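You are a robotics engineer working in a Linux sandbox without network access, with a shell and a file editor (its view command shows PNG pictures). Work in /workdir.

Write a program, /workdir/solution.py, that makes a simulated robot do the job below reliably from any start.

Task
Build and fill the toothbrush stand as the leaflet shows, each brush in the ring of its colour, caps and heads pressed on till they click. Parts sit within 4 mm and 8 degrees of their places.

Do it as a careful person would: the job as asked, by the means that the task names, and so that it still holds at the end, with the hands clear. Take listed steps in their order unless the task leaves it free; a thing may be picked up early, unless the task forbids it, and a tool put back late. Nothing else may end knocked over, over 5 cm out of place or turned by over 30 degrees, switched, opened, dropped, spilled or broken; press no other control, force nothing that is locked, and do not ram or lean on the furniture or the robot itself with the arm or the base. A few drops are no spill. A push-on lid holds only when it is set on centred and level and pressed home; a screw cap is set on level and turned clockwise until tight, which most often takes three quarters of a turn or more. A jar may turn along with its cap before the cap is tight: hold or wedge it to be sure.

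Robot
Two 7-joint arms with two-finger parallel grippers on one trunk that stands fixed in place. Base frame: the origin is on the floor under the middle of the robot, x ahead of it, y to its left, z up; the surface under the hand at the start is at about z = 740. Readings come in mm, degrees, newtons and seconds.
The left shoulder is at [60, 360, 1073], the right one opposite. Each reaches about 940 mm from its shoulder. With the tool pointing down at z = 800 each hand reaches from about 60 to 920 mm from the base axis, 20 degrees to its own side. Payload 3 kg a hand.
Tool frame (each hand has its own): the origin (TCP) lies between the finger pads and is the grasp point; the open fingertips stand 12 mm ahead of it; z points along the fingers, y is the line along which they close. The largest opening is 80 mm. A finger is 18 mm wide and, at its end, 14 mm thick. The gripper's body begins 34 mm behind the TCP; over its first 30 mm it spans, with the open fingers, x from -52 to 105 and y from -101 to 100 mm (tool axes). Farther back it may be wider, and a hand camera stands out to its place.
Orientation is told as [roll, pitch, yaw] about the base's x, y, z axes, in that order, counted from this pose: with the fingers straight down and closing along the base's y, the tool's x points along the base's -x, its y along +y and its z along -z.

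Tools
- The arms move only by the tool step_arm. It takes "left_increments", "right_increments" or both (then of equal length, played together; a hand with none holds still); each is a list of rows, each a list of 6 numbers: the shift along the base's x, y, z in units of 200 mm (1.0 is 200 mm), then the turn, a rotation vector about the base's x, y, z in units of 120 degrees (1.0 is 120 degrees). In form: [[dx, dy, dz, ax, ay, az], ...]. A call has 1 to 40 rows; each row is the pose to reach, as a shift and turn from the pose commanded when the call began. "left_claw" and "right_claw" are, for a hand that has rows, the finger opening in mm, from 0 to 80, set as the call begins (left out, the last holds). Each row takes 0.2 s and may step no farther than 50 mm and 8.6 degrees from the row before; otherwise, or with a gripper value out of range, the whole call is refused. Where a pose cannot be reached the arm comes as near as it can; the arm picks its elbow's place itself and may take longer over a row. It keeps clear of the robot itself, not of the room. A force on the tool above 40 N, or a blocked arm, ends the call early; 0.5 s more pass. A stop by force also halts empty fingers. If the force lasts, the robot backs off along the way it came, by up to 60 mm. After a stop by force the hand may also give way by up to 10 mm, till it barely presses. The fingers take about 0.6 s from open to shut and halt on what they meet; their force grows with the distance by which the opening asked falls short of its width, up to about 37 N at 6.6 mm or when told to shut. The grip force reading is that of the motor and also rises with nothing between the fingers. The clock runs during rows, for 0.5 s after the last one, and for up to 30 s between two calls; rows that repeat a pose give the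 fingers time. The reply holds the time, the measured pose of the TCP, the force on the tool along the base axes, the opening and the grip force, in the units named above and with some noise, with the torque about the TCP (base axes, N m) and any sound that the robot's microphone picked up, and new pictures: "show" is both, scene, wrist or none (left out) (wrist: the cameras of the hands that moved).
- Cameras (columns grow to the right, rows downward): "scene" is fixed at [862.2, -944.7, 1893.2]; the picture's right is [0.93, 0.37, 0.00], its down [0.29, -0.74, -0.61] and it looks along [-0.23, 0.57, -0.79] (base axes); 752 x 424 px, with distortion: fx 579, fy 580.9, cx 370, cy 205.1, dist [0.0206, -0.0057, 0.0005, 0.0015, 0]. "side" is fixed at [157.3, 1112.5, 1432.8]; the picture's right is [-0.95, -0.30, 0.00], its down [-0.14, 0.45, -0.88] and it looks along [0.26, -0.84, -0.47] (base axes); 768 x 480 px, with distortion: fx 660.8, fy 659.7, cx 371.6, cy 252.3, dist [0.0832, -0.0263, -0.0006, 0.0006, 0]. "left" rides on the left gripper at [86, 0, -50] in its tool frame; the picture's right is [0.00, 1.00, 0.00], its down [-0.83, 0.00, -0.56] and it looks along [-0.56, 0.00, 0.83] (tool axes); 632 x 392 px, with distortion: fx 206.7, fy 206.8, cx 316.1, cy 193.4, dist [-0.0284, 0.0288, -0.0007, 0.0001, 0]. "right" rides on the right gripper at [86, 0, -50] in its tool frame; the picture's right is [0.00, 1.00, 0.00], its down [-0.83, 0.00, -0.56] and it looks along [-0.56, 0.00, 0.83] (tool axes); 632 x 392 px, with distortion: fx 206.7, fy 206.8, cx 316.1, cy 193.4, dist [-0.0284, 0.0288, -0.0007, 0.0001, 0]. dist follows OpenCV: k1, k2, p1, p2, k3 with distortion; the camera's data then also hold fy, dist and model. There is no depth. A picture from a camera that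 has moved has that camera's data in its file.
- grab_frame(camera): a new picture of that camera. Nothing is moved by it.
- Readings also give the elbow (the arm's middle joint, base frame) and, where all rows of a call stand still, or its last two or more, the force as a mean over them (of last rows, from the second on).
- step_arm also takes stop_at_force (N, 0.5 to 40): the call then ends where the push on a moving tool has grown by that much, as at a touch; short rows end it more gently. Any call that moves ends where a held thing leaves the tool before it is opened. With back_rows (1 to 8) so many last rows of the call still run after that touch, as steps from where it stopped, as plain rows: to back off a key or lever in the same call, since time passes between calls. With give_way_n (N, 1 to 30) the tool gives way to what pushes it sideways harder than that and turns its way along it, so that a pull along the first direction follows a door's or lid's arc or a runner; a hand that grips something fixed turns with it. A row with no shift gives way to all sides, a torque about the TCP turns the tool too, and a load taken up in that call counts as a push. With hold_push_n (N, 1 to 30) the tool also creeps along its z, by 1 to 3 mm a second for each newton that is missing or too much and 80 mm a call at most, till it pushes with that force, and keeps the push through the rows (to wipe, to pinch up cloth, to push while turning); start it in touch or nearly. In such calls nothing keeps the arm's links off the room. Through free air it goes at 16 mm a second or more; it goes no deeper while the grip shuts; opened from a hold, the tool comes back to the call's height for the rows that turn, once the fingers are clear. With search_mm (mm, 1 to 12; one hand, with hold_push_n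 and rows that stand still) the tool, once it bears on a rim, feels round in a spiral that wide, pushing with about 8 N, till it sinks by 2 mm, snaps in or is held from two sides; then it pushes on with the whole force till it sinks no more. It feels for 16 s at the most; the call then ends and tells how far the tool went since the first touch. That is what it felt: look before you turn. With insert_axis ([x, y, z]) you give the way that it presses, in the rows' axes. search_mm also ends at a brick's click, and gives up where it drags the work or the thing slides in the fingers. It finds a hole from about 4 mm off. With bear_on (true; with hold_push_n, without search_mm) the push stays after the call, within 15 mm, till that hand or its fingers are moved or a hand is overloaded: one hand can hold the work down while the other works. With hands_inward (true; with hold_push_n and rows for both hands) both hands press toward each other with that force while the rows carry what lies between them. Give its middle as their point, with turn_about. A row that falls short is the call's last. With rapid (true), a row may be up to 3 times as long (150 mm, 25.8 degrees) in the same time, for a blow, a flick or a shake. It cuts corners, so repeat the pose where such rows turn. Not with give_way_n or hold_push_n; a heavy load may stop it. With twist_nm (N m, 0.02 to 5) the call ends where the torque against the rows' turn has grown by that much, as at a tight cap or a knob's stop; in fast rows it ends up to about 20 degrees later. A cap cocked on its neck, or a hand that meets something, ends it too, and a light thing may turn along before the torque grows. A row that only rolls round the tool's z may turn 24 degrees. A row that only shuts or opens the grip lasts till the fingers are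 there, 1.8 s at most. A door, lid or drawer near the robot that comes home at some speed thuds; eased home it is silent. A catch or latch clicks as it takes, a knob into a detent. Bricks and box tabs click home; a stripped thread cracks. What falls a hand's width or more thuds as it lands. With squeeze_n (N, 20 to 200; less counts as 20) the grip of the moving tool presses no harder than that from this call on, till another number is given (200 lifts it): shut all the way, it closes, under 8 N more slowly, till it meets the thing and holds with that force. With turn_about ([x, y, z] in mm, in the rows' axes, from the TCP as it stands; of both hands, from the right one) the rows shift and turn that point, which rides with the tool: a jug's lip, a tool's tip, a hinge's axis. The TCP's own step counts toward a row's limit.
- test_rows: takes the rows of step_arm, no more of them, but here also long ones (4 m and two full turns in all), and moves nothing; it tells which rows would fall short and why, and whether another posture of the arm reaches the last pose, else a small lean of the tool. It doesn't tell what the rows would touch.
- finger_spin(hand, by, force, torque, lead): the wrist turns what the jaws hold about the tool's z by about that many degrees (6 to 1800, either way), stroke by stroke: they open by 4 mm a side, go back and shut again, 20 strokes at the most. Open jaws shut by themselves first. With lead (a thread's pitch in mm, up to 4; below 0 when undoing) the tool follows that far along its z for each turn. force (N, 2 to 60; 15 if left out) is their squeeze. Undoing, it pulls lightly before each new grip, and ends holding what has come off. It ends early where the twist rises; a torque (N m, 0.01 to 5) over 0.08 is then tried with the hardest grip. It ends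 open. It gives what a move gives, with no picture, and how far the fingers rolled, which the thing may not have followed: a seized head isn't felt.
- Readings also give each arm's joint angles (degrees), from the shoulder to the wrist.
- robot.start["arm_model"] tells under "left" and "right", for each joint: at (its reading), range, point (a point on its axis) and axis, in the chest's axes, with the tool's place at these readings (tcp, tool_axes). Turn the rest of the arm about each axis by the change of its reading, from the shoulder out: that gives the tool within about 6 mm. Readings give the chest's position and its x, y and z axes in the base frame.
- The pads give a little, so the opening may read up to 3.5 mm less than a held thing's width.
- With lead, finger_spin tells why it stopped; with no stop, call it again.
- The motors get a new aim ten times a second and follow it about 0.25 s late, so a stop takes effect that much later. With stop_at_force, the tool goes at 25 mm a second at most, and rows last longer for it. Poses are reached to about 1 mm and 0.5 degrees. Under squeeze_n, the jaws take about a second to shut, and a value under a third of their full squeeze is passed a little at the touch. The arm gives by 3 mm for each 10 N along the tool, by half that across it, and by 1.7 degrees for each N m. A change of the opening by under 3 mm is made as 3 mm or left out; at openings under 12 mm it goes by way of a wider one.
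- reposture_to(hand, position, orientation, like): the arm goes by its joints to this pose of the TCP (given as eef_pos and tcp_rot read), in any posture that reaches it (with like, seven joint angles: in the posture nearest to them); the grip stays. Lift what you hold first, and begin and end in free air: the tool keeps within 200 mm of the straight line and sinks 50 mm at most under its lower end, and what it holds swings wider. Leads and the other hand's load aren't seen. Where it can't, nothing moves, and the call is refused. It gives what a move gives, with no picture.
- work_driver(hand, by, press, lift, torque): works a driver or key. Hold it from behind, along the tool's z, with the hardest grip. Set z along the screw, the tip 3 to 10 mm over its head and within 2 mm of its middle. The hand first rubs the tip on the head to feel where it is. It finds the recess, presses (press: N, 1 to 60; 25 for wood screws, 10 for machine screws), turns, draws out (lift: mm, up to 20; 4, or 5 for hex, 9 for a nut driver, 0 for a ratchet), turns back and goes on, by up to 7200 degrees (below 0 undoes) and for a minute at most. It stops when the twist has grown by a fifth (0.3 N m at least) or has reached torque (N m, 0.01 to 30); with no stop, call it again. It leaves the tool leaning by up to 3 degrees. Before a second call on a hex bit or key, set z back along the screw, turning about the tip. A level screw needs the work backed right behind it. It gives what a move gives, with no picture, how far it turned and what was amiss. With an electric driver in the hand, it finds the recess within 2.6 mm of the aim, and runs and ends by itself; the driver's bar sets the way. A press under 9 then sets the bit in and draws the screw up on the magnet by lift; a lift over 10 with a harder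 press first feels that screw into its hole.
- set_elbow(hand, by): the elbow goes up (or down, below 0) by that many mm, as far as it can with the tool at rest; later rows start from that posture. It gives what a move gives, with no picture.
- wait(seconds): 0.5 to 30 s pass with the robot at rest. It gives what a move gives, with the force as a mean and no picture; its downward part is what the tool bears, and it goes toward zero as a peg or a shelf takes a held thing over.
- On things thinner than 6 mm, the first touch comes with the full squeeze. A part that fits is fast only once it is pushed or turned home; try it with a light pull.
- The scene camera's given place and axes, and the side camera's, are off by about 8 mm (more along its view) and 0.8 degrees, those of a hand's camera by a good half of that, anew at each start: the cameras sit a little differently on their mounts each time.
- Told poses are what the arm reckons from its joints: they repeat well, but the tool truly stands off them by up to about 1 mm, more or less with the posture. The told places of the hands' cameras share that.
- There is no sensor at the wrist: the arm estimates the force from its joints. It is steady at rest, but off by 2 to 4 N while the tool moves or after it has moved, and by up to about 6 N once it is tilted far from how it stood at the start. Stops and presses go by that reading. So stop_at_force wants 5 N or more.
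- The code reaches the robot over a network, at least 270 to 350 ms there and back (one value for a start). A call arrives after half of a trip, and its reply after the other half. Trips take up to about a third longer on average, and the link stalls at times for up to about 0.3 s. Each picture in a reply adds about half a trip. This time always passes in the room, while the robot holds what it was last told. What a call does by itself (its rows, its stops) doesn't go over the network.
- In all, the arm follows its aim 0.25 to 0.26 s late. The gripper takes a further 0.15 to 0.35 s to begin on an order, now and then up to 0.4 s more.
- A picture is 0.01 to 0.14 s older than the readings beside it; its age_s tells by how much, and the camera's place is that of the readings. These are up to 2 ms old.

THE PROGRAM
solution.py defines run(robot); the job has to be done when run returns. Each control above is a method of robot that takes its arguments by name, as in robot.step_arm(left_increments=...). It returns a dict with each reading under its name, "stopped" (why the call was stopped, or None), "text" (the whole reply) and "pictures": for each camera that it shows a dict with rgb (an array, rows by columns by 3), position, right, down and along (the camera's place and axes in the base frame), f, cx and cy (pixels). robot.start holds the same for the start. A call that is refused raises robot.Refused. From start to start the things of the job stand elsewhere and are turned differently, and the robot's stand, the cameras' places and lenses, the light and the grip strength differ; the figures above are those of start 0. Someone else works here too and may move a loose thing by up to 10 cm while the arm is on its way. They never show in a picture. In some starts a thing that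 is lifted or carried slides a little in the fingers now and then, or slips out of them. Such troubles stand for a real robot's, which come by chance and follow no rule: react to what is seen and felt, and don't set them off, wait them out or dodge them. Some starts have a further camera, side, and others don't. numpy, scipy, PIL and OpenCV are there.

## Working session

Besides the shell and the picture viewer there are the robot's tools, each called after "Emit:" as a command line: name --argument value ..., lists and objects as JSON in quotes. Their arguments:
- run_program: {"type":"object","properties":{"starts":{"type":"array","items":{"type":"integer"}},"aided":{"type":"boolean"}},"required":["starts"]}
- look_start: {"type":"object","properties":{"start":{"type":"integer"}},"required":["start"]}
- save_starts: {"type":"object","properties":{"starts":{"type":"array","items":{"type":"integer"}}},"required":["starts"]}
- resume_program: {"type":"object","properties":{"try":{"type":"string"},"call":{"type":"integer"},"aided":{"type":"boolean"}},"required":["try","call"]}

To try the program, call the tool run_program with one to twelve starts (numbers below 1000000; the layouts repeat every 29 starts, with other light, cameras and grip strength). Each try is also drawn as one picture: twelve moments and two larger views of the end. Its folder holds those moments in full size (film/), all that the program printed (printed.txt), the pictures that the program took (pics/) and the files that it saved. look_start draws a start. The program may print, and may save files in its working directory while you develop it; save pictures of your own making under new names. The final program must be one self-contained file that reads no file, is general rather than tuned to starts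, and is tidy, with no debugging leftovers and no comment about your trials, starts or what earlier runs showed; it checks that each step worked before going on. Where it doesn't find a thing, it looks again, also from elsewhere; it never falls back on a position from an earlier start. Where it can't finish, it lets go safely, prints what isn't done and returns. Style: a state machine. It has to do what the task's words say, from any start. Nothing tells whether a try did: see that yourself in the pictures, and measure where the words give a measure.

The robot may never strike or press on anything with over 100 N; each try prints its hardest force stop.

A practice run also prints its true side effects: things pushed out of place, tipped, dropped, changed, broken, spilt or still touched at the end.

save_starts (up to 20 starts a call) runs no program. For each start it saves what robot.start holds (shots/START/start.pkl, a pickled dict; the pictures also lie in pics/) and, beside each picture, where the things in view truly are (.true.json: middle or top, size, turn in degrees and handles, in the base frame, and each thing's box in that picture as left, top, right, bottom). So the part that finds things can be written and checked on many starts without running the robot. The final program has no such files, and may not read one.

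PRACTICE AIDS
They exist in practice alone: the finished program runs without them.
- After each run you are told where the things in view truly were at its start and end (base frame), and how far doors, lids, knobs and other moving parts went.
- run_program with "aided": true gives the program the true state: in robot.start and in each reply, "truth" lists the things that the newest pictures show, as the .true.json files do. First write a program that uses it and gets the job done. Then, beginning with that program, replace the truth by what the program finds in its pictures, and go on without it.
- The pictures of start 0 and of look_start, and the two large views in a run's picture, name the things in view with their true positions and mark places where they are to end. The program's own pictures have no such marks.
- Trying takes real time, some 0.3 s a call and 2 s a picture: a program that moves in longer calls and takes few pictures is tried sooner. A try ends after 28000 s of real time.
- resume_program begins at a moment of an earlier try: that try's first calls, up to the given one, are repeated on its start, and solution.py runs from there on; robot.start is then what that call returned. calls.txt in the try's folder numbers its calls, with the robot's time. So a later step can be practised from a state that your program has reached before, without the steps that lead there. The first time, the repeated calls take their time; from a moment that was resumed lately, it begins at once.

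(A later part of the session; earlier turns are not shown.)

```bash
cd /workdir/w; sed -n 1,330p p/60_job*
```

```text
# ---------------------------------------------------------------------------------- job

Step = collections.namedtuple('Step', 'kind colour place')
# The leaflet's steps in their order, each with the place of the part's foot on the base.
STEPS = ([Step('board', 'white', (x, 40, 8)) for x in (-122, 122)] + [Step('shelf', 'white', (0, 40, 66))]
         + [Step('cap', 'white', (x, 40, 76)) for x in (-122, 122)]
         + [Step(kind, colour, (x, 40, z)) for kind, z in (('handle', 8), ('head', 120)) for colour, x in RINGS.items()]
         + [Step('timer', 'white', (28, -36, 8)), Step('dispenser', 'white', (-28, -36, 8))]
         + [Step('cup', 'white', (x, -36, 18)) for x in (-96, 96)])
RESTS_ON = {'shelf': 'board', 'cap': 'board', 'handle': 'shelf', 'head': 'handle'}
# Rounds of places to look over the table from: x, y, heading and tilt for the left hand.
OUTLOOKS = (((470, 480, 0, 20), (560, 340, 60, 15), (620, 330, 0, 5), (560, 220, -70, 15), (400, 130, 0, 20)),
            ((420, 560, -40, 15), (660, 480, -30, 0), (640, 100, 20, 0), (380, 60, 50, 20)))
OUTLOOK_HEIGHT = 1090
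# Beliefs from which a thing counts as found, and as worth a nearer look.
SURE, LEAD = 0.45, 0.25
MOST_TRIES, MOST_MISSES, MOST_DRAWS = 20, 4, 4


class GiveUp(Exception):
    """The present step cannot be done."""


class Job:
    """The state machine: each state is a method that gives the next state."""

    def __init__(self, robot):
        self.robot = robot
        self.arms = [Arm(robot, name) for name in ('left', 'right')]
        self.unseen = expected_groups()
        self.base = self.unseen[0][0]
        self.scene, self.walls, self.table, self.views = [], [], None, []
        self.placed, self.clicked, self.lost, self.doubted, self.setbacks = {}, set(), [], [], []
        self.arm, self.step, self.way, self.part, self.trails = self.arms[0], None, None, None, {}
        self.rounds = self.tries = self.misses = self.slides = self.inspections = 0
        self.first_pose, self.draws, self.giving_up = None, MOST_DRAWS, False

    def run(self):
        state = self.survey
        while state:
            try:
                state = state()
            except Slipped:
                state = self.slipped
            except (Blocked, self.robot.Refused):
                state = self.back_off
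            except GiveUp:
                state = self.give_up

    # ------------------------------------------------------------------- moving

    @property
    def obstacles(self):
        return self.scene + self.walls

    def count_try(self):
        self.tries += 1
        if self.tries > MOST_TRIES:
            raise GiveUp

    def go(self, goal, look=False, claw=None):
        return self.arm.move(*self.arm.route(goal, self.obstacles, claw), look=look, claw=claw)

    def park(self):
        self.go(self.arm.home)
        self.arm.untwist()

    def use(self, arm):
        """Changes to that arm, after taking the other out of its way."""
        if arm is not self.arm:
            self.park()
            self.arm = arm

    # ------------------------------------------------------------------ looking

    def look_over_table(self):
        """Views of the whole table, from both hands."""
        views, outlooks = [], OUTLOOKS[self.rounds % len(OUTLOOKS)]
        self.rounds += 1
        for arm in self.arms:
            arm.move(arm.pose.raised(max(0, OUTLOOK_HEIGHT - arm.pose.p[2])), claw=None if arm.part else 80)
        self.arms[1].move(self.arms[1].home)
        for arm in self.arms:
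            for x, y, yaw, tilt in outlooks:
                arm.raise_elbow()
                outlook = Pose((x, arm.side * y, OUTLOOK_HEIGHT), stance(arm.side * yaw, tilt))
                with contextlib.suppress(Blocked):
                    views.append(arm.move(outlook, look=True))
            arm.move(arm.home)
            arm.untwist()
        return views

    def look_round(self, point, distance, tilts):
        """Views of a point from headings well apart, with about these tilts of the tool."""
        arm, views = self.arm, []
        for tilt in tilts:
            arm.raise_elbow()
            tools = [tool for tool in arm.viewpoints(point, distance, tilt, self.obstacles)
                     if all(abs(wrap(heading(tool) - heading(view.tool))) > 65 for view in views)]
            for tool in tools[:8]:
                if arm.can_follow(arm.route(tool, self.obstacles, 80)):
                    views.append(self.go(tool, look=True, claw=None if arm.part else 80))
                    break
        return views

    def look_at(self, thing, distance, tilts):
        """Views of a thing from the hand that is better placed for it."""
        if not self.arm.part:
            self.use(min(self.arms, key=lambda arm: length(thing.centre - arm.shoulder) - 80 * (arm is self.arm)))
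        return self.look_round(thing.centre, distance, tilts)

    def calibrate(self, groups):
        wholes = [as_one(group) for group in groups]
        adjust(self.views, dict.fromkeys(wholes, STANDING), wholes, (7, 5, 4, 3, 2, 1.5), calibrate=True)
        for group, whole in zip(groups, wholes):
            group[0].carry_to(whole.pose)

    def track(self, views, thing, freedom=None, reaches=(5, 3, 2, 1.5)):
        """Refits a thing that should be near its known pose, and tells whether it may be there."""
        start = thing.pose
        if freedom is None:
            freedom = ASKEW if thing.height is None else CLOSE_UP
            thing.level()
        adjust(views, {thing: freedom}, self.scene, reaches)
        share, count = quality(views, thing, self.scene)
        seen = share >= 0.4 or share >= 0.25 and coverage(views, thing, self.scene) > 0.8
        if not seen or count < 12:
            thing.pose = start
        return seen or count < 12

    def track_stand(self):
        """Refits the base and what the present part goes on to. Tells whether the base is still there."""
        for anchor in (thing for thing in self.base.group if thing.kind in ('base', 'shelf')):
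            start = anchor.pose
            if quality(self.views, anchor, self.scene)[1] < 80:
                continue
            if self.track(self.views, anchor, STAND) or self.track(self.views, anchor, STANDING, (20, 12, 8, 5, 3, 2)):
                pose, anchor.pose = anchor.pose, start
                for thing in self.base.group:
                    if thing is anchor or thing.height > anchor.height:
                        thing.pose = pose * start.inverse() * thing.pose
            elif anchor is self.base:
                self.lost.append(anchor)
                return False
        for guide in self.guides():
            if guide.kind != 'shelf' and quality(self.views, guide, self.scene)[1] > 20:
                self.track(self.views, guide, GUIDED)
        return True

    def notice_moves(self):
        """Counts as lost, once each, the loose parts that the last view should show and does not."""
        for thing in self.scene:
            if thing.kind in HANDLING and len(thing.group) == 1 and thing not in (self.part, *self.lost, *self.doubted):
                if is_gone(self.views[-1], thing, self.scene):
                    self.lost.append(thing)
                    self.doubted.append(thing)

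    def admit(self, group):
        """Takes a group of things that has been seen for the first time into the scene."""
        self.unseen.remove(group)
        self.scene += [thing for thing in group if thing not in self.scene]
        for kind in ('handle', 'head') if group[0].kind == 'rack' else ():
            assign_colours(self.views, [thing for thing in group if thing.kind == kind], self.scene)

    def seek(self, reach, least):
        """Looks in the views for the first lost thing, that far round its last place. Gives the belief
        in what it finds, and moves the thing there if that is at least so high."""
        thing = self.lost[0]
        group, is_part = thing.group, thing.kind in HANDLING
        if len(group) > 1 and group is not self.base.group or not is_part:
            share, pose = search_group(self.views, group, self.scene, *self.table.window(group[0].centre, reach))
            if share > (SURE if is_part else least):
                group[0].carry_to(pose)
            if not is_part or belief(self.views, thing, self.scene) > 0.6:
                return share
        hints = [thing.pose, thing.origin] if thing.origin else [thing.pose]
        if thing in self.spare_parts():
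            hints += [self.seat().raised(height) for height in (0, 5, HANDLING[thing.kind].entry)]
        low, high = np.minimum(self.table.window(thing.centre, reach), (OUT_OF_REACH, np.inf))
        share, pose = locate(self.views, thing, self.scene, low, high, hints)
        if share > least:
            thing.join([])
            thing.pose, thing.height = pose, None
        return share

    # -------------------------------------------------------- the present step

    def spare_parts(self):
        """The parts that the present step could use."""
        return [thing for thing in self.scene if self.step and (thing.kind, thing.colour) == self.step[:2]
                and thing not in self.placed.values()]

    def guides(self):
        """The placed parts that the present part goes on to."""
        kind, _, (x, _, _) = self.step
        return [part for step, part in self.placed.items() if step.kind == RESTS_ON.get(kind)
                and ('shelf' in (kind, step.kind) or step.place[0] == x)]

    def seat(self):
        """The pose in which the present step's part is to end."""
        seat, guides = self.base.pose * Pose(self.step.place), self.guides()
        if not guides:
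            return seat
        if self.step.kind == 'handle':
            points = guides[0].pose.apply([(self.step.place[0], 0, 10)])
        else:
            points = np.array([guide.pose.apply((0, 0, guide.solids[-1 if guide.kind == 'board' else -2].z1))
                               for guide in guides])
        yaw = seat.yaw
        if len(points) == 2:
            yaw += wrap(np.degrees(np.arctan2(*(points[1] - points[0])[1::-1])) - yaw, 180)
        rise = np.mean([guide.pose.p[2] - guide.height for guide in guides])
        return upright(*points.mean(0)[:2], TABLE + self.step.place[2] + rise, yaw)

    def in_seat(self, part, height=0.0):
        """Whether a part stands in the present step's seat, or no more than height over it."""
        error, symmetry = self.seat().inverse() * part.pose, HANDLING[part.kind].symmetry
        turned = 0 if symmetry is ANY_WAY else min(abs(wrap(error.yaw - spin)) for spin in symmetry)
        return length(error.p - np.clip(error.p[2], 0, height) * UP) < 3.2 and error.lean < 6 and turned < 5

    def target(self):
        end = self.way.end
        return self.seat() * Pose(R=turn('z', end.spin)) if self.way.to_seat else end.pose

    @property
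    def entry(self):
        return HANDLING[self.part.kind].entry if self.way.to_seat else 0

    @property
    def clicks(self):
        return HANDLING[self.part.kind].clicks and self.way.to_seat

    def tool_for(self, height):
        """The tool's pose that has the held part at this height over its target."""
        return self.target().raised(height) * self.arm.in_hand.inverse()

    def height(self):
        return self.part.pose.p[2] - self.target().p[2]

    def headroom(self, tool):
        """How far the tool has to rise for the fingers to be over the part."""
        return self.part.points[:, 2].max() - tool.p[2] + finger_drop(tool.R) + 2

    # ------------------------------------------------- states: finding the things

    def survey(self):
        self.views += self.look_over_table()
        return self.identify

    def identify(self):
        """Finds the things in the survey's views: first large ones, which calibrate the cameras."""
        self.table = Table(self.views)
        low, high = self.table.window()
        self.walls = [Thing('wall', upright(self.table.high[0] + 60, 0, TABLE), solids=[box(0, 700, 50, 900, 'grey')])]
        if self.base not in self.scene:
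            for group in self.unseen[:3]:
                group[0].carry_to(search_group(self.views, group, self.scene, low, high)[1])
            self.calibrate(self.unseen[:3])
        for group in list(self.unseen):
            share, pose = search_group(self.views, group, self.scene, low, high)
            group[0].carry_to(pose)
            if share > SURE:
                self.admit(group)
        self.table = Table(self.views, self.scene)
        if self.unseen and self.rounds < len(OUTLOOKS):
            return self.survey
        if self.base not in self.scene:
            raise GiveUp
        return self.refine

    def refine(self):
        """Calibrates both cameras on near views of the base."""
        for arm in self.arms[::-1]:
            self.use(arm)
            self.views += self.look_round(self.base.pose.p, 230, (20, 20, 20, 20))
        self.calibrate([thing.group for thing in self.scene if thing is thing.group[0] and thing.kind != 'leaflet'])
        self.first_pose = self.base.pose
        self.lost = [group[0] for group in self.unseen if group[0].kind != 'leaflet']
        self.scene += [member for thing in self.lost for member in thing.group]
        return self.next_step

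    def draw_near(self):
        """Slides the base nearer if it lies at the very end of the arms' reach."""
        for way in drawings(self.arms, self.base, self.first_pose, self.obstacles):
            arm, tool = way.arm, self.base.pose * way.grip.pose
            self.use(arm)
            if arm.can_follow(arm.route(tool.raised(50), self.obstacles) + [tool, way.end.pose * way.grip.pose]):
                self.draws -= 1
                self.lost.insert(0, self.base)
                if self.track([self.go(tool.raised(50), True, way.opening)], self.base, STAND):
                    arm.feel(self.base.pose * way.grip.pose, 10, 3.0)
                    if not arm.stopped:
                        arm.grip(0)
                        if way.holds_at(arm.opening):
                            arm.feel(arm.pose.shifted((way.end.pose.p - self.base.pose.p) * (1, 1, 0)), 20, 2.5)
                        arm.grip(way.opening)
                    arm.move(arm.pose.raised(60))
                return self.next_step
        self.draws = 0
        return self.next_step

    def find(self):
        """Looks for a lost thing round the place where it was last thought to be."""
        thing = self.lost[0]
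        self.count_try()
        self.views = self.look_at(thing, 320, (20, 5, 20))
        if thing.kind in HANDLING:
            self.trails.setdefault(thing, thing.pose)
            return self.examine if self.seek(230, LEAD) > LEAD else self.scan
        if self.seek(160, SURE) <= SURE:
            return self.scan
        if self.lost.pop(0).group in self.unseen:
            self.admit(thing.group)
        return self.next_step

    def scan(self):
        """Looks for a lost thing on the whole table."""
        self.views = self.look_over_table()
        self.seek(2000, 0.1)
        return self.find

    def examine(self):
        """Looks closely at a part from all round, to see how it stands or lies."""
        part = self.lost[0]
        self.views = self.look_at(part, 200, (5, -12, 20, -12))
        share = self.seek(50 + part.radius, LEAD)
        if share > LEAD and part.height is None:
            orient(self.views, part, self.scene)
```

```bash
cd /workdir/w; sed -n 331,625p p/60_job*; cat tail.py; cat build.py
```

```text
            share = belief(self.views, part, self.scene)
        if share <= SURE:
            if self.tries % 3 == 2:
                return self.scan
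            part.pose = self.trails.get(part, part.pose) if self.tries % 3 == 0 else part.pose
            return self.find
        self.trails.pop(self.lost.pop(0), None)
        return self.next_step

    # ------------------------------------------------------ states: doing a step

    def next_step(self):
        """Ticks off a part that is in its seat and goes on with what is most urgent."""
        if self.giving_up:
            return self.finish
        if self.lost:
            return self.find
        if self.arm.part:
            return self.carry
        if self.draws:
            return self.draw_near
        for part in self.spare_parts():
            if part in self.clicked or (self.in_seat(part) and not HANDLING[part.kind].clicks):
                part.join(self.base.group)
                part.height, self.placed[self.step] = TABLE + self.step.place[2], part
                break
        step = next((step for step in STEPS if step not in self.placed), None)
        if step is None:
            return self.inspect if self.inspections < 2 else self.finish
        if step != self.step:
            self.step, self.tries, self.setbacks = step, 0, []
        return self.plan

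    def plan(self):
        """Picks the part, the arm and the grip for the present step."""
        self.count_try()
        self.arm.raise_elbow()
        if self.arm.is_twisted:
            self.park()
        for thing in self.base.group:
            thing.level()

        def cost(way):
            yaw = heading(way.part.pose * way.grip.pose)
            return way.cost + 8 * sum(arm is way.arm and abs(wrap(yaw - tried)) < 25 for arm, tried in self.setbacks)

        spare = self.spare_parts()
        parts = [part for part in spare if self.in_seat(part, HANDLING[part.kind].entry)] or spare
        for way in sorted(ways_to_seat(self.arms, parts, self.seat(), self.obstacles, self.table), key=cost):
            pick, place = way.part.pose * way.grip.pose, way.end.pose * way.grip.pose
            self.use(way.arm)
            over = [tool.raised(max(pick.p[2], place.p[2]) + 100 - tool.p[2]) for tool in (pick, place)]
            if self.arm.can_follow(self.arm.route(over[0], self.obstacles) + [pick] + over + [place]):
                self.way, self.part = way, way.part
                return self.approach
        if length(self.arm.pose.p - self.arm.home.p) < 20:
            raise GiveUp
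        self.park()
        return self.plan

    def approach(self):
        """Comes down over the part, measuring it on the way."""
        part, self.views = self.part, []
        for gap in (60, 8):
            tool = part.pose * self.way.grip.pose
            goal = tool.raised(self.headroom(tool) + gap)
            self.views.append(self.arm.move(goal, look=True) if self.views else self.go(goal, True, self.way.opening))
            if not self.track(self.views, part):
                self.lost.append(part)
            self.notice_moves()
            if self.lost:
                return self.next_step
        return self.grasp

    def grasp(self):
        """Lowers the fingers round the part, shuts them and measures how it sits between them."""
        arm, part, over = self.arm, self.part, self.arm.pose
        tool = part.pose * self.way.grip.pose
        arm.move(Pose((*tool.p[:2], over.p[2] - 4), tool.R))
        arm.feel(tool, 10, 3.5)
        if not arm.stopped:
            self.views.append(arm.look())
            if self.track(self.views[-1:], part) and self.track(self.views, part):
                view = arm.grip(0, look=True)
                if self.way.holds_at(arm.opening):
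                    adjust([view], {part: (0.1, 2, 0.03, 0.3, 0.05, 1)}, self.scene, frame=arm.pose)
                    self.scene.remove(part)
                    part.join([])
                    arm.hold(part)
                    self.misses = self.slides = 0
                    return self.lower if self.clicks and self.in_seat(part, self.entry - 3) else self.carry
                arm.grip(self.way.opening)
        self.setbacks.append((arm, heading(tool)))
        self.lost.append(part)
        arm.move(Pose((*arm.pose.p[:2], over.p[2] + 40), over.R))
        return self.next_step

    def carry(self):
        if self.way.to_seat and crowding(self.tool_for(0), self.way.opening, self.obstacles) == np.inf:
            return self.set_down
        self.views = [self.go(self.tool_for(self.entry + 40), look=True)]
        if self.way.to_seat:
            return self.align
        self.arm.move(self.tool_for(14))
        return self.lower

    def align(self):
        """Brings the part down towards its counterpart, measuring both on the way."""
        arm = self.arm
        for gap in (24, 9):
            if not self.track_stand():
                return self.next_step
            self.views.append(arm.move(self.tool_for(self.entry + gap), look=True))
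            pose = self.slides < 3 and shifted_in_hand(self.views[-2:], self.scene, self.misses > 0)
            if pose and self.part.kind == 'cap':
                if self.tries < 6:
                    return self.set_down
            elif pose:
                self.part.pose, arm.in_hand = pose, arm.pose.inverse() * pose
                self.slides += 1
                return self.carry
        return self.insert if self.track_stand() else self.next_step

    def insert(self):
        """Brings the part to rest just over the way in, as often as it takes to be exact."""
        arm, goal, error = self.arm, self.tool_for(self.entry + 2), np.zeros(3)
        for allowed in (0.35, 0.4, 0.45, 0.55, 0.7):
            aim = goal.shifted(error / 2)
            poses = [aim.shifted((2.5, 2.5, 5))] + [aim.raised(height) for height in (4, 3, 2, 1, 0)]
            arm.call(poses, stop_at_force=12)
            if arm.stopped or arm.pose.p[2] > aim.p[2] + 2:
                return self.missed
            error = (self.part.pose.p - self.target().p) * (1, 1, 0)
            if length(error) < allowed:
                break
        return self.lower

    def lower(self):
        """Lowers the part till it bears on something, and a little harder if it sticks on its way in."""
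        arm = self.arm
        arm.feel(arm.pose.raised(-self.height() - (7 if self.way.to_seat else 13)), 8, 1.2 if self.entry < 30 else 2.0)
        if not self.way.to_seat:
            return self.release
        if self.clicks:
            return self.press if self.height() < self.entry - 2.5 else self.missed
        if 2.5 < self.height() < self.entry - 0.8:
            arm.feel(arm.pose.raised(-self.height() - 9), 15, 1.2)
        return self.release if self.height() < min(self.entry, 10) - 3.5 else self.missed

    def missed(self):
        """The part stands on a rim: by turns it is measured anew and feels for the way in."""
        arm, height = self.arm, self.height()
        self.misses, self.slides = self.misses + 1, 0
        if self.misses > MOST_MISSES:
            return self.set_down
        if self.misses % 2 == 0:
            arm.call([arm.pose] * 3, hold_push_n=10, search_mm=3, insert_axis=[0, 0, -1])
            if self.height() < height - 1.8:
                return self.lower
        self.views = [arm.move(arm.pose.raised(self.entry + 40 - self.height()), look=True, step=15)]
        return self.align

    def press(self):
        """Presses a cap or a head on till it clicks."""
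        for force, depth in ((26, 14), (34, 24)):
            if not self.arm.heard_click:
                self.arm.feel(self.arm.pose.raised(-max(0, self.height()) - depth), force, 1.0)
        return self.release

    def push_home(self):
        """Presses with shut fingertips on a cap that sits on its pin but has not clicked."""
        arm, top = self.arm, self.part.pose.apply((0, 0, self.part.skeleton[:, 2].max()))
        axes = arm.pose.R
        tool = Pose(top - axes @ (FINGER_HALF_WIDTH * np.clip(-12 * axes[2, 0], -1, 1), 0, FINGER_TIP), axes)
        arm.grip(0)
        arm.move(tool.raised(20), tool.raised(6), step=15)
        arm.feel(tool.raised(-22), 32, 1.0)
        if arm.heard_click or length(arm.pose.p - tool.p) < 4:
            self.clicked.add(self.part)
        arm.move(tool.raised(50), step=15)
        return self.next_step

    def set_down(self):
        """Chooses a bare place for the held part, so that it can be taken anew."""
        arm, part = self.arm, self.part
        self.count_try()
        arm.move(arm.pose.raised(np.clip(self.entry + 40 - self.height(), 0, 120)), step=15)
        grip = Grip(arm.in_hand.inverse(), self.way.grip.width, 0)
        ends = table_ends(part, free_spots(part, [arm], self.obstacles, self.table), self.obstacles, self.table)
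        for way in best(transfers([arm], part, [grip], ends, self.obstacles), count=40):
            if arm.can_follow(arm.route(way.end.pose * grip.pose, self.obstacles)):
                self.way = way
                return self.carry
        raise GiveUp

    def release(self):
        arm, part, target = self.arm, self.part, self.target()
        if self.clicks and arm.heard_click:
            self.clicked.add(part)
        arm.grip(self.way.opening)
        part.pose, part.height = target, None
        self.scene.append(part)
        return self.verify

    def verify(self):
        """Draws the hand off the part and checks where the part has stayed."""
        arm, part = self.arm, self.part
        over = arm.pose.raised(self.headroom(arm.pose))
        self.views = [arm.move(over.raised(gap), look=True, step=15) for gap in (6, 50)]
        self.notice_moves()
        if not self.way.to_seat:
            part.pose = part.pose.raised(TABLE - part.points[:, 2].min())
            if part.origin.lean < TOPPLED and self.track(self.views, part, STANDING) \
                    and belief(self.views, part, self.scene) > SURE:
                part.height = TABLE
                return self.next_step
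            self.lost.insert(0, part)
            return self.finish if self.giving_up else self.examine
        self.track_stand()
        part.pose = self.target()
        if part not in self.clicked:
            if not self.track(self.views, part, LET_GO):
                self.lost.append(part)
            elif part.kind == 'cap' and self.in_seat(part, 4):
                return self.push_home
        return self.next_step

    def inspect(self):
        """Looks round the finished stand and takes up again any step whose part has left it."""
        self.inspections += 1
        self.views = self.look_at(self.base, 330, (5, -12, 5))
        if self.track_stand():
            for step, part in list(self.placed.items()):
                if part not in self.clicked and quality(self.views, part, self.scene)[1] > 40 \
                        and coverage(self.views, part, self.scene) < 0.2:
                    del self.placed[step]
                    self.step, self.tries = step, 0
                    self.lost.append(part)
        return self.next_step if self.lost else self.finish

    # ----------------------------------------------------------- states: trouble

    def slipped(self):
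        """The part has fallen out of the fingers."""
        part = self.part
        part.pose, part.height = upright(*part.centre[:2], TABLE, part.pose.yaw), None
        self.scene.append(part)
        self.lost.insert(0, part)
        self.arm.move(self.arm.pose.raised(60), claw=self.way.opening)
        self.robot.wait(seconds=3)
        return self.next_step

    def back_off(self):
        """The arm was held up: it gets out of there and tries again."""
        arm = self.arm
        if arm.part and self.clicks and arm.heard_click:
            return self.release
        self.setbacks.append((arm, heading(arm.pose)))
        with contextlib.suppress(Blocked, self.robot.Refused):
            arm.move(arm.way_out(self.obstacles))
            arm.raise_elbow()
        self.count_try()
        if not self.first_pose:
            return self.refine if self.base in self.scene else self.survey
        return self.set_down if arm.part else self.next_step

    def give_up(self):
        """Sets down what the hand holds, or failing that lowers it on to whatever is under it."""
        arm, first = self.arm, not self.giving_up
        self.giving_up, self.tries = True, 0
        if arm.part and first:
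            return self.set_down
        if arm.part:
            with contextlib.suppress(Slipped, Blocked, self.robot.Refused):
                arm.feel(arm.pose.raised(TABLE - 5 - arm.part.points[:, 2].min()), 8, 4.0)
                arm.grip(self.way.opening)
                arm.move(arm.pose.raised(120))
        return self.finish

    def finish(self):
        """Takes the hand away and tells what is not done."""
        try:
            self.go(self.arm.home)
        except (Slipped, Blocked, self.robot.Refused):
            print('A hand could not be taken back to its place.')
        missing = [str(Thing(step.kind, Pose(), step.colour)) for step in STEPS if step not in self.placed]
        print(f'Not done: {", ".join(missing)}.' if missing else 'The stand is built and filled.')


def run(robot):
    Job(robot).run()


# ======================= development wrapper
import pickle as _pk, time as _tm, traceback as _tb
np.set_printoptions(suppress=True, linewidth=200, precision=1)
_LOG = []; _G = dict(n=0, t=0, job=None, truth=[], views=[])
def _log(*a):
    with open('log.txt', 'a') as f: print(*a, file=f)
def _ps(P): return f'{P.p} y{P.yaw:.1f} l{P.lean:.1f}'
def _snap(j):
    return [(t.kind, t.colour, t.pose.p.copy(), t.pose.R.copy()) for t in j.scene]
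_call = Arm.call
def _c(self, poses, look=False, claw=None, **o):
    goal = poses[-1]
    try: r = _call(self, poses, look, claw, **o)
    except Slipped:
        _log('   SLIPPED', self.pose.p, self.opening, self.stopped); raise
    _log(f"   #{_G['n']} t{r['t']:.0f} {self.name[0]} n{len(poses)} {self.pose.p} h{heading(self.pose):.0f}/{180-self.pose.lean:.0f} e{self.pose.p-goal.p} {length(to_vector(self.pose.R@goal.R.T)):.1f} F{r[self.name+'_wrist_force']} w{self.opening} q3:{self.joints[2]:.0f}",
         o or '', r.get('heard') or '', (self.stopped or '')[15:(260 if 'search_mm' in o else 75)], 'LOOK' if look else '')
    if look:
        v = r['view']; v.n = _G['n']; v.rec = dict(n=_G['n'], hand=self.name, pic={k: x for k, x in r['pictures'][self.name].items() if k != 'rgb'}, p=self.pose.p, R=self.pose.R, w=self.opening, state=_G.get('state'), truth=r.get('truth'),
            mount=self.lens.mount.copy(), hue=self.lens.hue, scene=_snap(_G['job']), q=r[self.name + '_joint angles'], load=[(t.kind, t.colour, t.pose.p.copy(), t.pose.R.copy()) for t in v.load])
        _G['views'].append(v.rec)
    return r
Arm.call = _c
_cf = Arm.can_follow
def _cf2(self, goals):
    r = _cf(self, goals)
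    if not r: _log('   cannot follow', self.name, goals[-1].p, round(heading(goals[-1])), _G['last'].get('text', '')[:300].replace('\n', ' | '))
    return r
Arm.can_follow = _cf2
_adjust = adjust
def adjust(views, freedoms, scene, *a, **k):
    old = {t: t.pose for t in freedoms}
    _adjust(views, freedoms, scene, *a, **k)
    if k.get('calibrate'): _log('  calib', [(x.name, np.round(x.lens.mount, 2).tolist()) for x in _G['job'].arms])
    elif not _G.get('quiet'):
        for t in freedoms:
            q = quality(views, t, scene); ax = views[-1].tool.R
            _log(f'  fit {t} v{len(views)} d(tool){np.round((t.pose.p-old[t].p)@ax,2).tolist()} r{to_vector(t.pose.R@old[t].R.T)@ax} -> {_ps(t.pose)} q{q[0]:.2f}/{q[1]} c{coverage(views,t,scene):.2f}')
_search = search
def search(views, thing, *a, **k):
    q = _G.get('quiet'); _G['quiet'] = True; t0 = _tm.process_time()
    try: r = _search(views, thing, *a, **k)
    finally: _G['quiet'] = q
    _log(f'  search {thing} {r[0]:.2f} {_ps(r[1])} {_tm.process_time()-t0:.1f}s'); return r
def _quiet(f, tell):
    def g(*a, **k):
        q = _G.get('quiet'); _G['quiet'] = True; t0 = _tm.process_time()
        try: r = f(*a, **k)
        finally: _G['quiet'] = q
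        tell(r, *a); return r
    return g
def _tell_shift(r, views, *a):
    if r:
        l = views[-1].load[0].pose; ax = stance(heading(views[-1].tool)); _log(f'  SHIFT {(r.p-l.p)@ax} r{to_vector(r.R@l.R.T)@ax}'); print(f"shift #{_G['n']} {views[-1].load[0].kind}", end='; ')
shifted_in_hand = _quiet(shifted_in_hand, _tell_shift)
locate = _quiet(locate, lambda r, v, t, *a: _log(f'  locate {t} {r[0]:.2f} {_ps(r[1])}'))
orient = _quiet(orient, lambda r, v, t, S: _log(f'  orient {t} {_ps(t.pose)} centre {t.centre} axis {np.round(t.pose.R[:,2],2).tolist()} b{belief(v,t,S):.2f}'))
_STATES = [n for n, f in vars(Job).items() if callable(f) and n not in ('run', '__init__') and f.__code__.co_firstlineno >= Job.survey.__code__.co_firstlineno and f.__code__.co_argcount == 1]
def _wrap(name, f):
    def g(self):
        _G['state'] = name
        extra = ''
        if name == 'approach': w = self.way; extra = f'{w.part} {w.arm.name} cost {w.cost:.1f} spin {w.end.spin} end {w.end.pose.p} tilt {180-(w.part.pose*w.grip.pose).lean:.0f}>{180-(w.end.pose*w.grip.pose).lean:.0f}'
        if name in ('press', 'release', 'missed', 'lower'): extra = f'height {self.height():.1f} err(tool) {(self.part.pose.p-self.target().p)@stance(heading(self.arm.pose))} heard {self.arm.heard_click}'
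        if name in ('find', 'examine'): extra = f'{self.lost[0]} {_ps(self.lost[0].pose)}'
        if name == 'insert': extra = f'target {_ps(self.target())}'
        _log(f"== {name} #{_G['n']} {self.step and (self.step.kind, self.step.colour, self.step.place[0])} {extra}")
        if name in ('missed', 'find', 'scan', 'slipped', 'back_off', 'give_up', 'set_down') or (name == 'plan' and self.tries): print(name, f"#{_G['n']}", self.step and self.step.kind, extra[:12], end='; ')
        if name in ('plan', 'find', 'slipped', 'inspect', 'carry'): _save(self, name)
        return f(self)
    g.__name__ = name
    return g
def _save(j, name):
    import io, os
    class P(_pk.Pickler):
        def persistent_id(s, o):
            if o is j.robot: return 'robot'
            if isinstance(o, View): return 'view'
            if isinstance(o, type) and o.__name__ in globals() and o.__module__ == Job.__module__: return 'class:' + o.__name__
    os.makedirs('states', exist_ok=True)
    with open(f"states/{_G['n']:04d}_{name}.pkl", 'wb') as f: P(f).dump(vars(j))
def _load(path, robot):
    class U(_pk.Unpickler):
        def persistent_load(s, i): return robot if i == 'robot' else None if i == 'view' else globals()[i[6:]]
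    return U(open(path, 'rb')).load()
for _n in _STATES: setattr(Job, _n, _wrap(_n, getattr(Job, _n)))
class _Robot:
    def __init__(s, r): s._r = r
    def __getattr__(s, k):
        f = getattr(s._r, k)
        if k in ('start', 'Refused'): return f
        def g(**kw):
            _G['n'] += 1
            try: _G['last'] = r = f(**kw)
            except s._r.Refused as e: _log('   REFUSED', k, e); raise
            return r
        return g
def run(robot):
    t0 = _tm.process_time(); robot = _Robot(robot)
    if RESUME:
        j = Job.__new__(Job); j.__dict__.update(_load(RESUME, robot)); j.views = []
        _G['n'] = int(RESUME.split('/')[-1][:4]); j.survey = getattr(j, RESUME.split('/')[-1][5:-4])
        for a in j.arms: a.read(robot.start)
    else: j = Job(robot)
    _G['job'] = j
    try: j.run()
    except Exception: _log(_tb.format_exc()); print(_tb.format_exc()[-600:])
    finally:
        _pk.dump(_G['views'], open('views.pkl', 'wb')); print(f"| placed {len(j.placed)} calls {_G['n']} cpu {_tm.process_time()-t0:.0f}")
import glob,sys
s=''.join(open(f).read() for f in sorted(glob.glob('/workdir/w/p/*.py')))
if 'final' not in sys.argv:
    r=[a for a in sys.argv[1:] if a.endswith('.pkl')]
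    s+=open('/workdir/w/tail.py').read()+f'\nRESUME = {r[0] if r else None!r}\n'
    for a in sys.argv[1:]:
        if a.endswith('.py'): s+=open(a).read()
compile(s,'solution.py','exec'); open('/workdir/solution.py','w').write(s); print(len(s.splitlines()),'lines')
```

```bash
cd /workdir/w; cat t42.py; echo -----; cat t44.py; echo -----; cat st.py; echo -----; cat x_drop.py; echo ----; cat ed.py; echo ----; cat f.sh; ls ../runs | tail -20
```

```text
from st import *
run,state,ns=sys.argv[1:4]
j=load_state(run,state); R=load_run(run); j.views=[rview(R[int(n)]) for n in ns.split(',')]
t0=time.time(); print(j.seek(230,LEAD), time.time()-t0); part=j.lost[0]; orient(j.views,part,j.scene); print(part.pose.p,part.pose.R[:,2],belief(j.views,part,j.scene))
t0=time.time()
W=sorted(ways_to_seat(j.arms,j.spare_parts(),j.seat(),j.obstacles,j.table),key=lambda w:w.cost)
print(len(W),'%.0fs'%(time.time()-t0),j.step)
for w in W[:4]:
    a=w.part.pose*w.grip.pose; b=w.end.pose*w.grip.pose
    print('  ',w.part,w.arm.name,'%.1f'%w.cost,w.end.spin,w.end.pose.p,'yaw %.0f lean %.0f'%(w.end.pose.yaw,w.end.pose.lean),'grip',w.grip.pose.p,'h%.0f/%.0f > /%.0f'%(heading(a),180-a.lean,180-b.lean),np.round(hand_gaps(a,w.opening,[t for t in j.obstacles if t is not w.part]),1))
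-----
# regression: every find after a slip/move in earlier runs; compare seek's result with the pose that the run settled on
from st import *
import re,os
for d in sorted(glob.glob('/workdir/runs/'+sys.argv[1])):
    run=os.path.basename(d); log=open(d+'/log.txt').read() if os.path.exists(d+'/log.txt') else ''
    S=sorted(glob.glob(d+'/states/*_find.pkl'))
    if not S: continue
    R=load_run(run)
    for s in S:
        n=int(os.path.basename(s)[:4])
        try: j=load_state(run,os.path.basename(s)[:-4])
        except Exception as e: print(run,'load',e); break
        ns=[]
        for k in sorted(R):
            if k>n:
                if R[k]['state']!='find' or len(ns)==3: break
                ns.append(k)
        if not ns: continue
        th=j.lost[0]; j.views=[rview(R[k]) for k in ns]; t0=time.time()
        if not hasattr(j.table,'rooms'): continue
        b=j.seek(230 if th.kind in HANDLING else 160,LEAD)
        after=log[log.index(f'== find #{n} '):]; old=re.search(r'(locate|search) '+re.escape(str(th))+r' ([\d.]+) (\[.*?\])[^\n]*\n(?!  (search|locate))',after)
        print(run,n,th,'new %.2f'%b,th.pose.p.round(),'l%.0f'%th.pose.lean,'| old',old and old.group(2,3),'%.0fs'%(time.time()-t0),flush=True)
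-----
from dev import *
import dev, geo
class FakeRobot:
    Refused=Exception
def load_state(run,name):
    import glob
    path=sorted(glob.glob(f'/workdir/runs/{run}/states/{name}*'))[0]
    class U(pickle.Unpickler):
        def persistent_load(s,i): return FakeRobot if i=='robot' else None if i=='view' else getattr(dev,i[6:])
    j=Job.__new__(Job); j.__dict__.update(U(open(path,'rb')).load()); return j
-----

# ======================= experiment: let parts fall on purpose
_carry = Job.carry
def carry(self):
    if 'drops' not in _G:
        rng = np.random.default_rng(int(abs(sum(self.robot.start['left_eef_pos']) * 10)) + SEED)
        kinds = ['head'] + list(rng.choice(KINDS, NDROP - 1, replace=False))
        _G['drops'] = {rng.choice([i for i, s in enumerate(STEPS) if s.kind == k]): rng.uniform(25, 330) for k in kinds}
    i = STEPS.index(self.step)
    if i in _G['drops'] and self.way.to_seat:
        f = _G['drops'].pop(i); arm = self.arm
        poses = sum(arm.through(arm.route(self.tool_for(self.entry + 40), self.obstacles), 32, 7.8), [])
        d = np.cumsum([length(b.p - a.p) for a, b in zip([arm.pose] + poses, poses)]); poses = poses[:max(2, min(int((d < f).sum()), len(poses) - 2))]
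        arm.move(*poses[1::3], poses[-1])
        _log('   DROP', self.part, self.part.pose.p); print(f"DROP #{_G['n']} {self.part}", end='; ')
        arm.call([arm.pose.shifted((poses[-1].p - poses[-2].p) * 0.3)] * 2, claw=min(80, arm.opening + 6))
        arm.part = None
        raise Slipped
    return _carry(self)
Job.carry = carry
KINDS = ['board', 'shelf', 'cap', 'handle', 'timer', 'dispenser', 'cup']; NDROP = 5; SEED = 1
----
def sub(f,a,b):
    f='/workdir/w/p/'+f.removesuffix('.py')+'.py'; s=open(f).read(); assert s.count(a)==1,(f,s.count(a),a); open(f,'w').write(s.replace(a,b))
def method(f,name,text):
    import re
    f='/workdir/w/p/'+f.removesuffix('.py')+'.py'; s=open(f).read()
    m=re.search(r'^( *)def '+name+r'\(.*?(?=^\1(?:def |@|class |# ---)|^(?:def |class |@|# ---|[A-Z_]+ ?[=,])|\Z)',s,re.S|re.M); assert m,name
    old=m.group(0); tail=old[len(old.rstrip('\n')):]
    open(f,'w').write(s[:m.start()]+text.strip('\n')+tail+s[m.end():])
----
f () 
{ 
    awk -v a="$2" -v b="$3" '{ if (match($0,/#[0-9]+/)) n=substr($0,RSTART+1,RLENGTH-1)+0; if (n>=a && n<=b) print }' runs/$1/log.txt | cut -c1-${4:-200}
}
029_start411
029_start414
029_start416
029_start417
030_start417
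031_start417
032_start417
033_start418
033_start419
033_start420
033_start421
033_start422
034_start419
035_start440
035_start441
035_start442
035_start443
035_start444
035_start445
036_start441
```

```bash
cd /workdir/w; cat dev.py; sed -n 318,327p p/10_model.py; sed -n 1,40p p/20_vision.py; cat s7.py; cat x_stop.py; cat endpics.py
```

```text
import glob, pickle, sys, time
for _f in sorted(glob.glob('/workdir/w/p/*.py')): exec(compile(open(_f).read(),_f,'exec'))
np.set_printoptions(suppress=True,linewidth=200,precision=2)
def rpy(r): return Rotation.from_euler('xyz',r,degrees=True).as_matrix()@np.diag([-1.,1,-1])
def lenses(M=None):
    L={h:Lens() for h in('left','right')}
    for h in M or (): L[h].mount=M[h].copy()
    return L
def mkview(d,mounts): return View(d['pic'],Pose(d['pos'],rpy(d['rot'])),d.get('w',80),mounts[d['hand']])
KN={'bamboo base':'base','brush shelf':'shelf','pin cap':'cap','rinsing cup':'cup','sand timer':'timer','side board':'board','toothpaste dispenser':'dispenser'}
def from_truth(T,fixtures=True):
    S=[]
    for t in T:
        n=t['name']; col='white'
        if n in KN: k=KN[n]
        else: col,_,k=n.split()
        S.append(Thing(k,upright(t['centre'][0],t['centre'][1],t['foot_top_z'][0],t['yaw']),col))
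    if fixtures:
        B=[t for t in S if t.kind=='board']
        if len(B)==2: S.append(Thing('holder',upright(*(B[0].pose.p+B[1].pose.p)[:2]/2,740,B[0].pose.yaw)))
        for t in [t for t in S if t.kind=='shelf']: S.append(Thing('rest',upright(*t.pose.p[:2],740,t.pose.yaw)))
        H={t.colour:t for t in S if t.kind=='handle'}
        if len(H)==4:
            d=H['blue'].pose.p-H['green'].pose.p; yaw=np.degrees(np.arctan2(d[1],d[0])); c=np.mean([t.pose.p for t in H.values()],0)
            P=upright(c[0],c[1],740,yaw)*Pose((0,-20,0)); S=[t for t in S if t.kind!='head']; S.append(Thing('rack',P))
            for x,col in zip((-75,-25,25,75),('blue','pink','orange','green')): S.append(Thing('head',P*Pose((x,-29,6)),col))
    return S
def overlay(view,things,scene,f=3,crop=None,gain=1.25):
    im=np.clip(view.image*gain*(0.6+0.4*view.usable[...,None]),0,255).astype(np.uint8)
    im=cv2.resize(im,None,fx=f,fy=f,interpolation=cv2.INTER_CUBIC)
    for t in things:
        e=Edges(view,t,scene)
        if not len(e.points): continue
        for u,ok in zip(e.placed()[1],e.matched()):
            c=tuple(int(v) for v in np.round((u+.5)*f-.5)); cv2.circle(im,c,1,(0,255,0) if ok else (255,0,0),-1)
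    if crop is not None: im=im[max(0,int(crop[1]*f)):int(crop[3]*f),max(0,int(crop[0]*f)):int(crop[2]*f)]
    return im
def save(n,rgb): cv2.imwrite(n,rgb[:,:,::-1])
def tile(ims,cols):
    h=max(i.shape[0] for i in ims); w=max(i.shape[1] for i in ims)
    ims=[np.pad(i,((0,h-i.shape[0]),(0,w-i.shape[1]),(0,0))) for i in ims]
    while len(ims)%cols: ims.append(ims[0]*0)
    return np.vstack([np.hstack(ims[i:i+cols]) for i in range(0,len(ims),cols)])
def run_data(s):
    D=pickle.load(open(f'/workdir/runs/008_start{s}/D.pkl','rb')); T={}
    for d in D:
        if d['tag']=='survey':
            for t in d['truth']: T[(t['name'],tuple(t['centre']))]=t
    return D,list(T.values())
def things_of(rows):
    return [Thing(k,Pose(p,R),c) for k,c,p,R in rows]
def load_run(name):
    import os
    d=glob.glob(f'/workdir/runs/{name}*')[0]; R=pickle.load(open(d+'/views.pkl','rb')); out={}
    F=sorted((f for f in glob.glob(d+'/pics/*.png') if '/000_' not in f),key=lambda f:int(os.path.basename(f).split('_')[0]))
    import json
    J=[json.load(open(f[:-4]+'.json')) for f in F]; i=0
    for r in R:
        for k in range(i,len(F)):
            if np.abs(np.array(J[k]['position'])-np.array(r['pic']['position'])).max()<0.06: i=k+1; r['file']=F[k]; out[r['n']]=r; break
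    return out
def rview(r,lens=None):
    if lens is None: lens=Lens(); lens.mount=r['mount'].copy(); lens.hue=r['hue']
    f=r['file']
    pic=dict(r['pic'],rgb=cv2.imread(f)[:,:,::-1].copy()); L=things_of(r['load'])
    return View(pic,Pose(r['p'],r['R']),r['w'],lens,L[0] if L else None)
def zoom(view,things,scene,at,half=(70,50),f=4):
    u=view.project(np.asarray(at,float)); u=np.clip(u,half,view.size-np.array(half))
    return overlay(view,things,scene,f,(u[0]-half[0],u[1]-half[1],u[0]+half[0],u[1]+half[1]))
        origin, ways = thing.pose.local(eye), rays[near] @ thing.pose.R
        for solid in thing.solids if len(near) else ():
            some = within(origin, ways, solid.centre, solid.radius)
            if some.any():
                reach, face = solid.entry(origin, ways[some])
                first = reach < depth[near[some]]
                hit = near[some][first]
                depth[hit], paint[hit], owner[hit] = reach[first], solid.paint, index
                normal[hit] = face[first] @ thing.pose.R.T
    return depth, paint, normal, owner


# ------------------------------------------------------------------------------- vision

FINGER_OUTLINE = (((0, 14.5), 9.5, (0, 14.5), -7), ((7, 16), -6, (11, 26.5), -22), ((11, 26.5), -22, (11, 26.5), -36))


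def sample(image, pixels):
    """The image's values at pixels of any shape (..., 2)."""
    flat = pixels.reshape(-1, 2).astype(np.float32)
    rows = np.resize(flat, (len(flat) // 4096 + 1, 4096, 2)) if len(flat) > 4096 else flat[None]
    values = cv2.remap(image, rows, None, cv2.INTER_LINEAR)
    return values.reshape(-1, *image.shape[2:])[:len(flat)].reshape(*pixels.shape[:-1], *image.shape[2:])


def chroma(rgb):
    log = np.log(np.maximum(rgb, 0) + 12.0)
    return log[..., 0] - log[..., 1], log[..., 2] - log[..., 1], log.mean(-1)


def likeness(rgb):
    """For colours (..., 3), how likely each of the paints is, allowing for shade, in which orange turns brown."""
    red, blue, light = (part[..., None] for part in chroma(rgb))
    paint_red, paint_blue, paint_light = (part.astype(np.float32) for part in chroma(RGB))
    spread = 0.06 + 0.13 * np.hypot(paint_red, paint_blue)
    shade = light - paint_light
    misfit = ((red - paint_red) ** 2 + (blue - paint_blue) ** 2) / spread ** 2 \
        + (shade / np.where(shade < 0, np.float32(0.33), np.float32(0.22))) ** 2
    like = (1 + misfit / 8) ** -4
    like[..., PAINT['orange']] = np.maximum(like[..., PAINT['orange']], like[..., PAINT['hole']] / 2)
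    return like


class Lens:
    """What is learnt of one hand camera: how it is off on its mount and the table's hue in it."""

    def __init__(self):
        self.mount, self.hue, self.gains = np.zeros(6), None, np.ones(3, np.float32)


from dev import *
HW=int(sys.argv[4]) if len(sys.argv)>4 else 50
R=load_run(sys.argv[1]); at=np.array(list(map(float,sys.argv[3].split(',')))); ims=[]
a,b=map(int,sys.argv[2].split(','))
for n in range(a,b+1):
    if n not in R: continue
    r=R[n]; v=rview(r)
    if not v.shows(at[None])[0]: continue
    im=zoom(v,[],[],at,(HW,int(HW*.8)),200/HW).copy(); cv2.putText(im,f"{n}",(4,20),0,.7,(255,255,0),2); ims.append(im)
save('a.png',tile(ims[:12],4))

# ======================= experiment: end at the n-th plan
_plan = Job.plan
def plan(self):
    _G['plans'] = _G.get('plans', 0) + 1
    if _G['plans'] >= NPLAN: _save(self, 'plan'); return None
    return _plan(self)
Job.plan = plan
NPLAN = 2
import sys,glob
from PIL import Image, ImageDraw
runs=[r for a in sys.argv[1:] for r in sorted(glob.glob('/workdir/runs/'+a))]
W,H=400,300
im=Image.new('RGB',(W*3,H*len(runs)))
for i,r in enumerate(runs):
    ps=sorted(p for p in glob.glob(r+'/pics/*.png') if 'left' in p or 'right' in p)[-3:]
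    for j,p in enumerate(ps):
        a=Image.open(p).crop((196,90,436,270)).resize((W,H),Image.LANCZOS)
        ImageDraw.Draw(a).text((4,4),r.split('/')[-1],fill='yellow')
        im.paste(a,(W*j,H*i))
im.save('/workdir/w/a.png')
```

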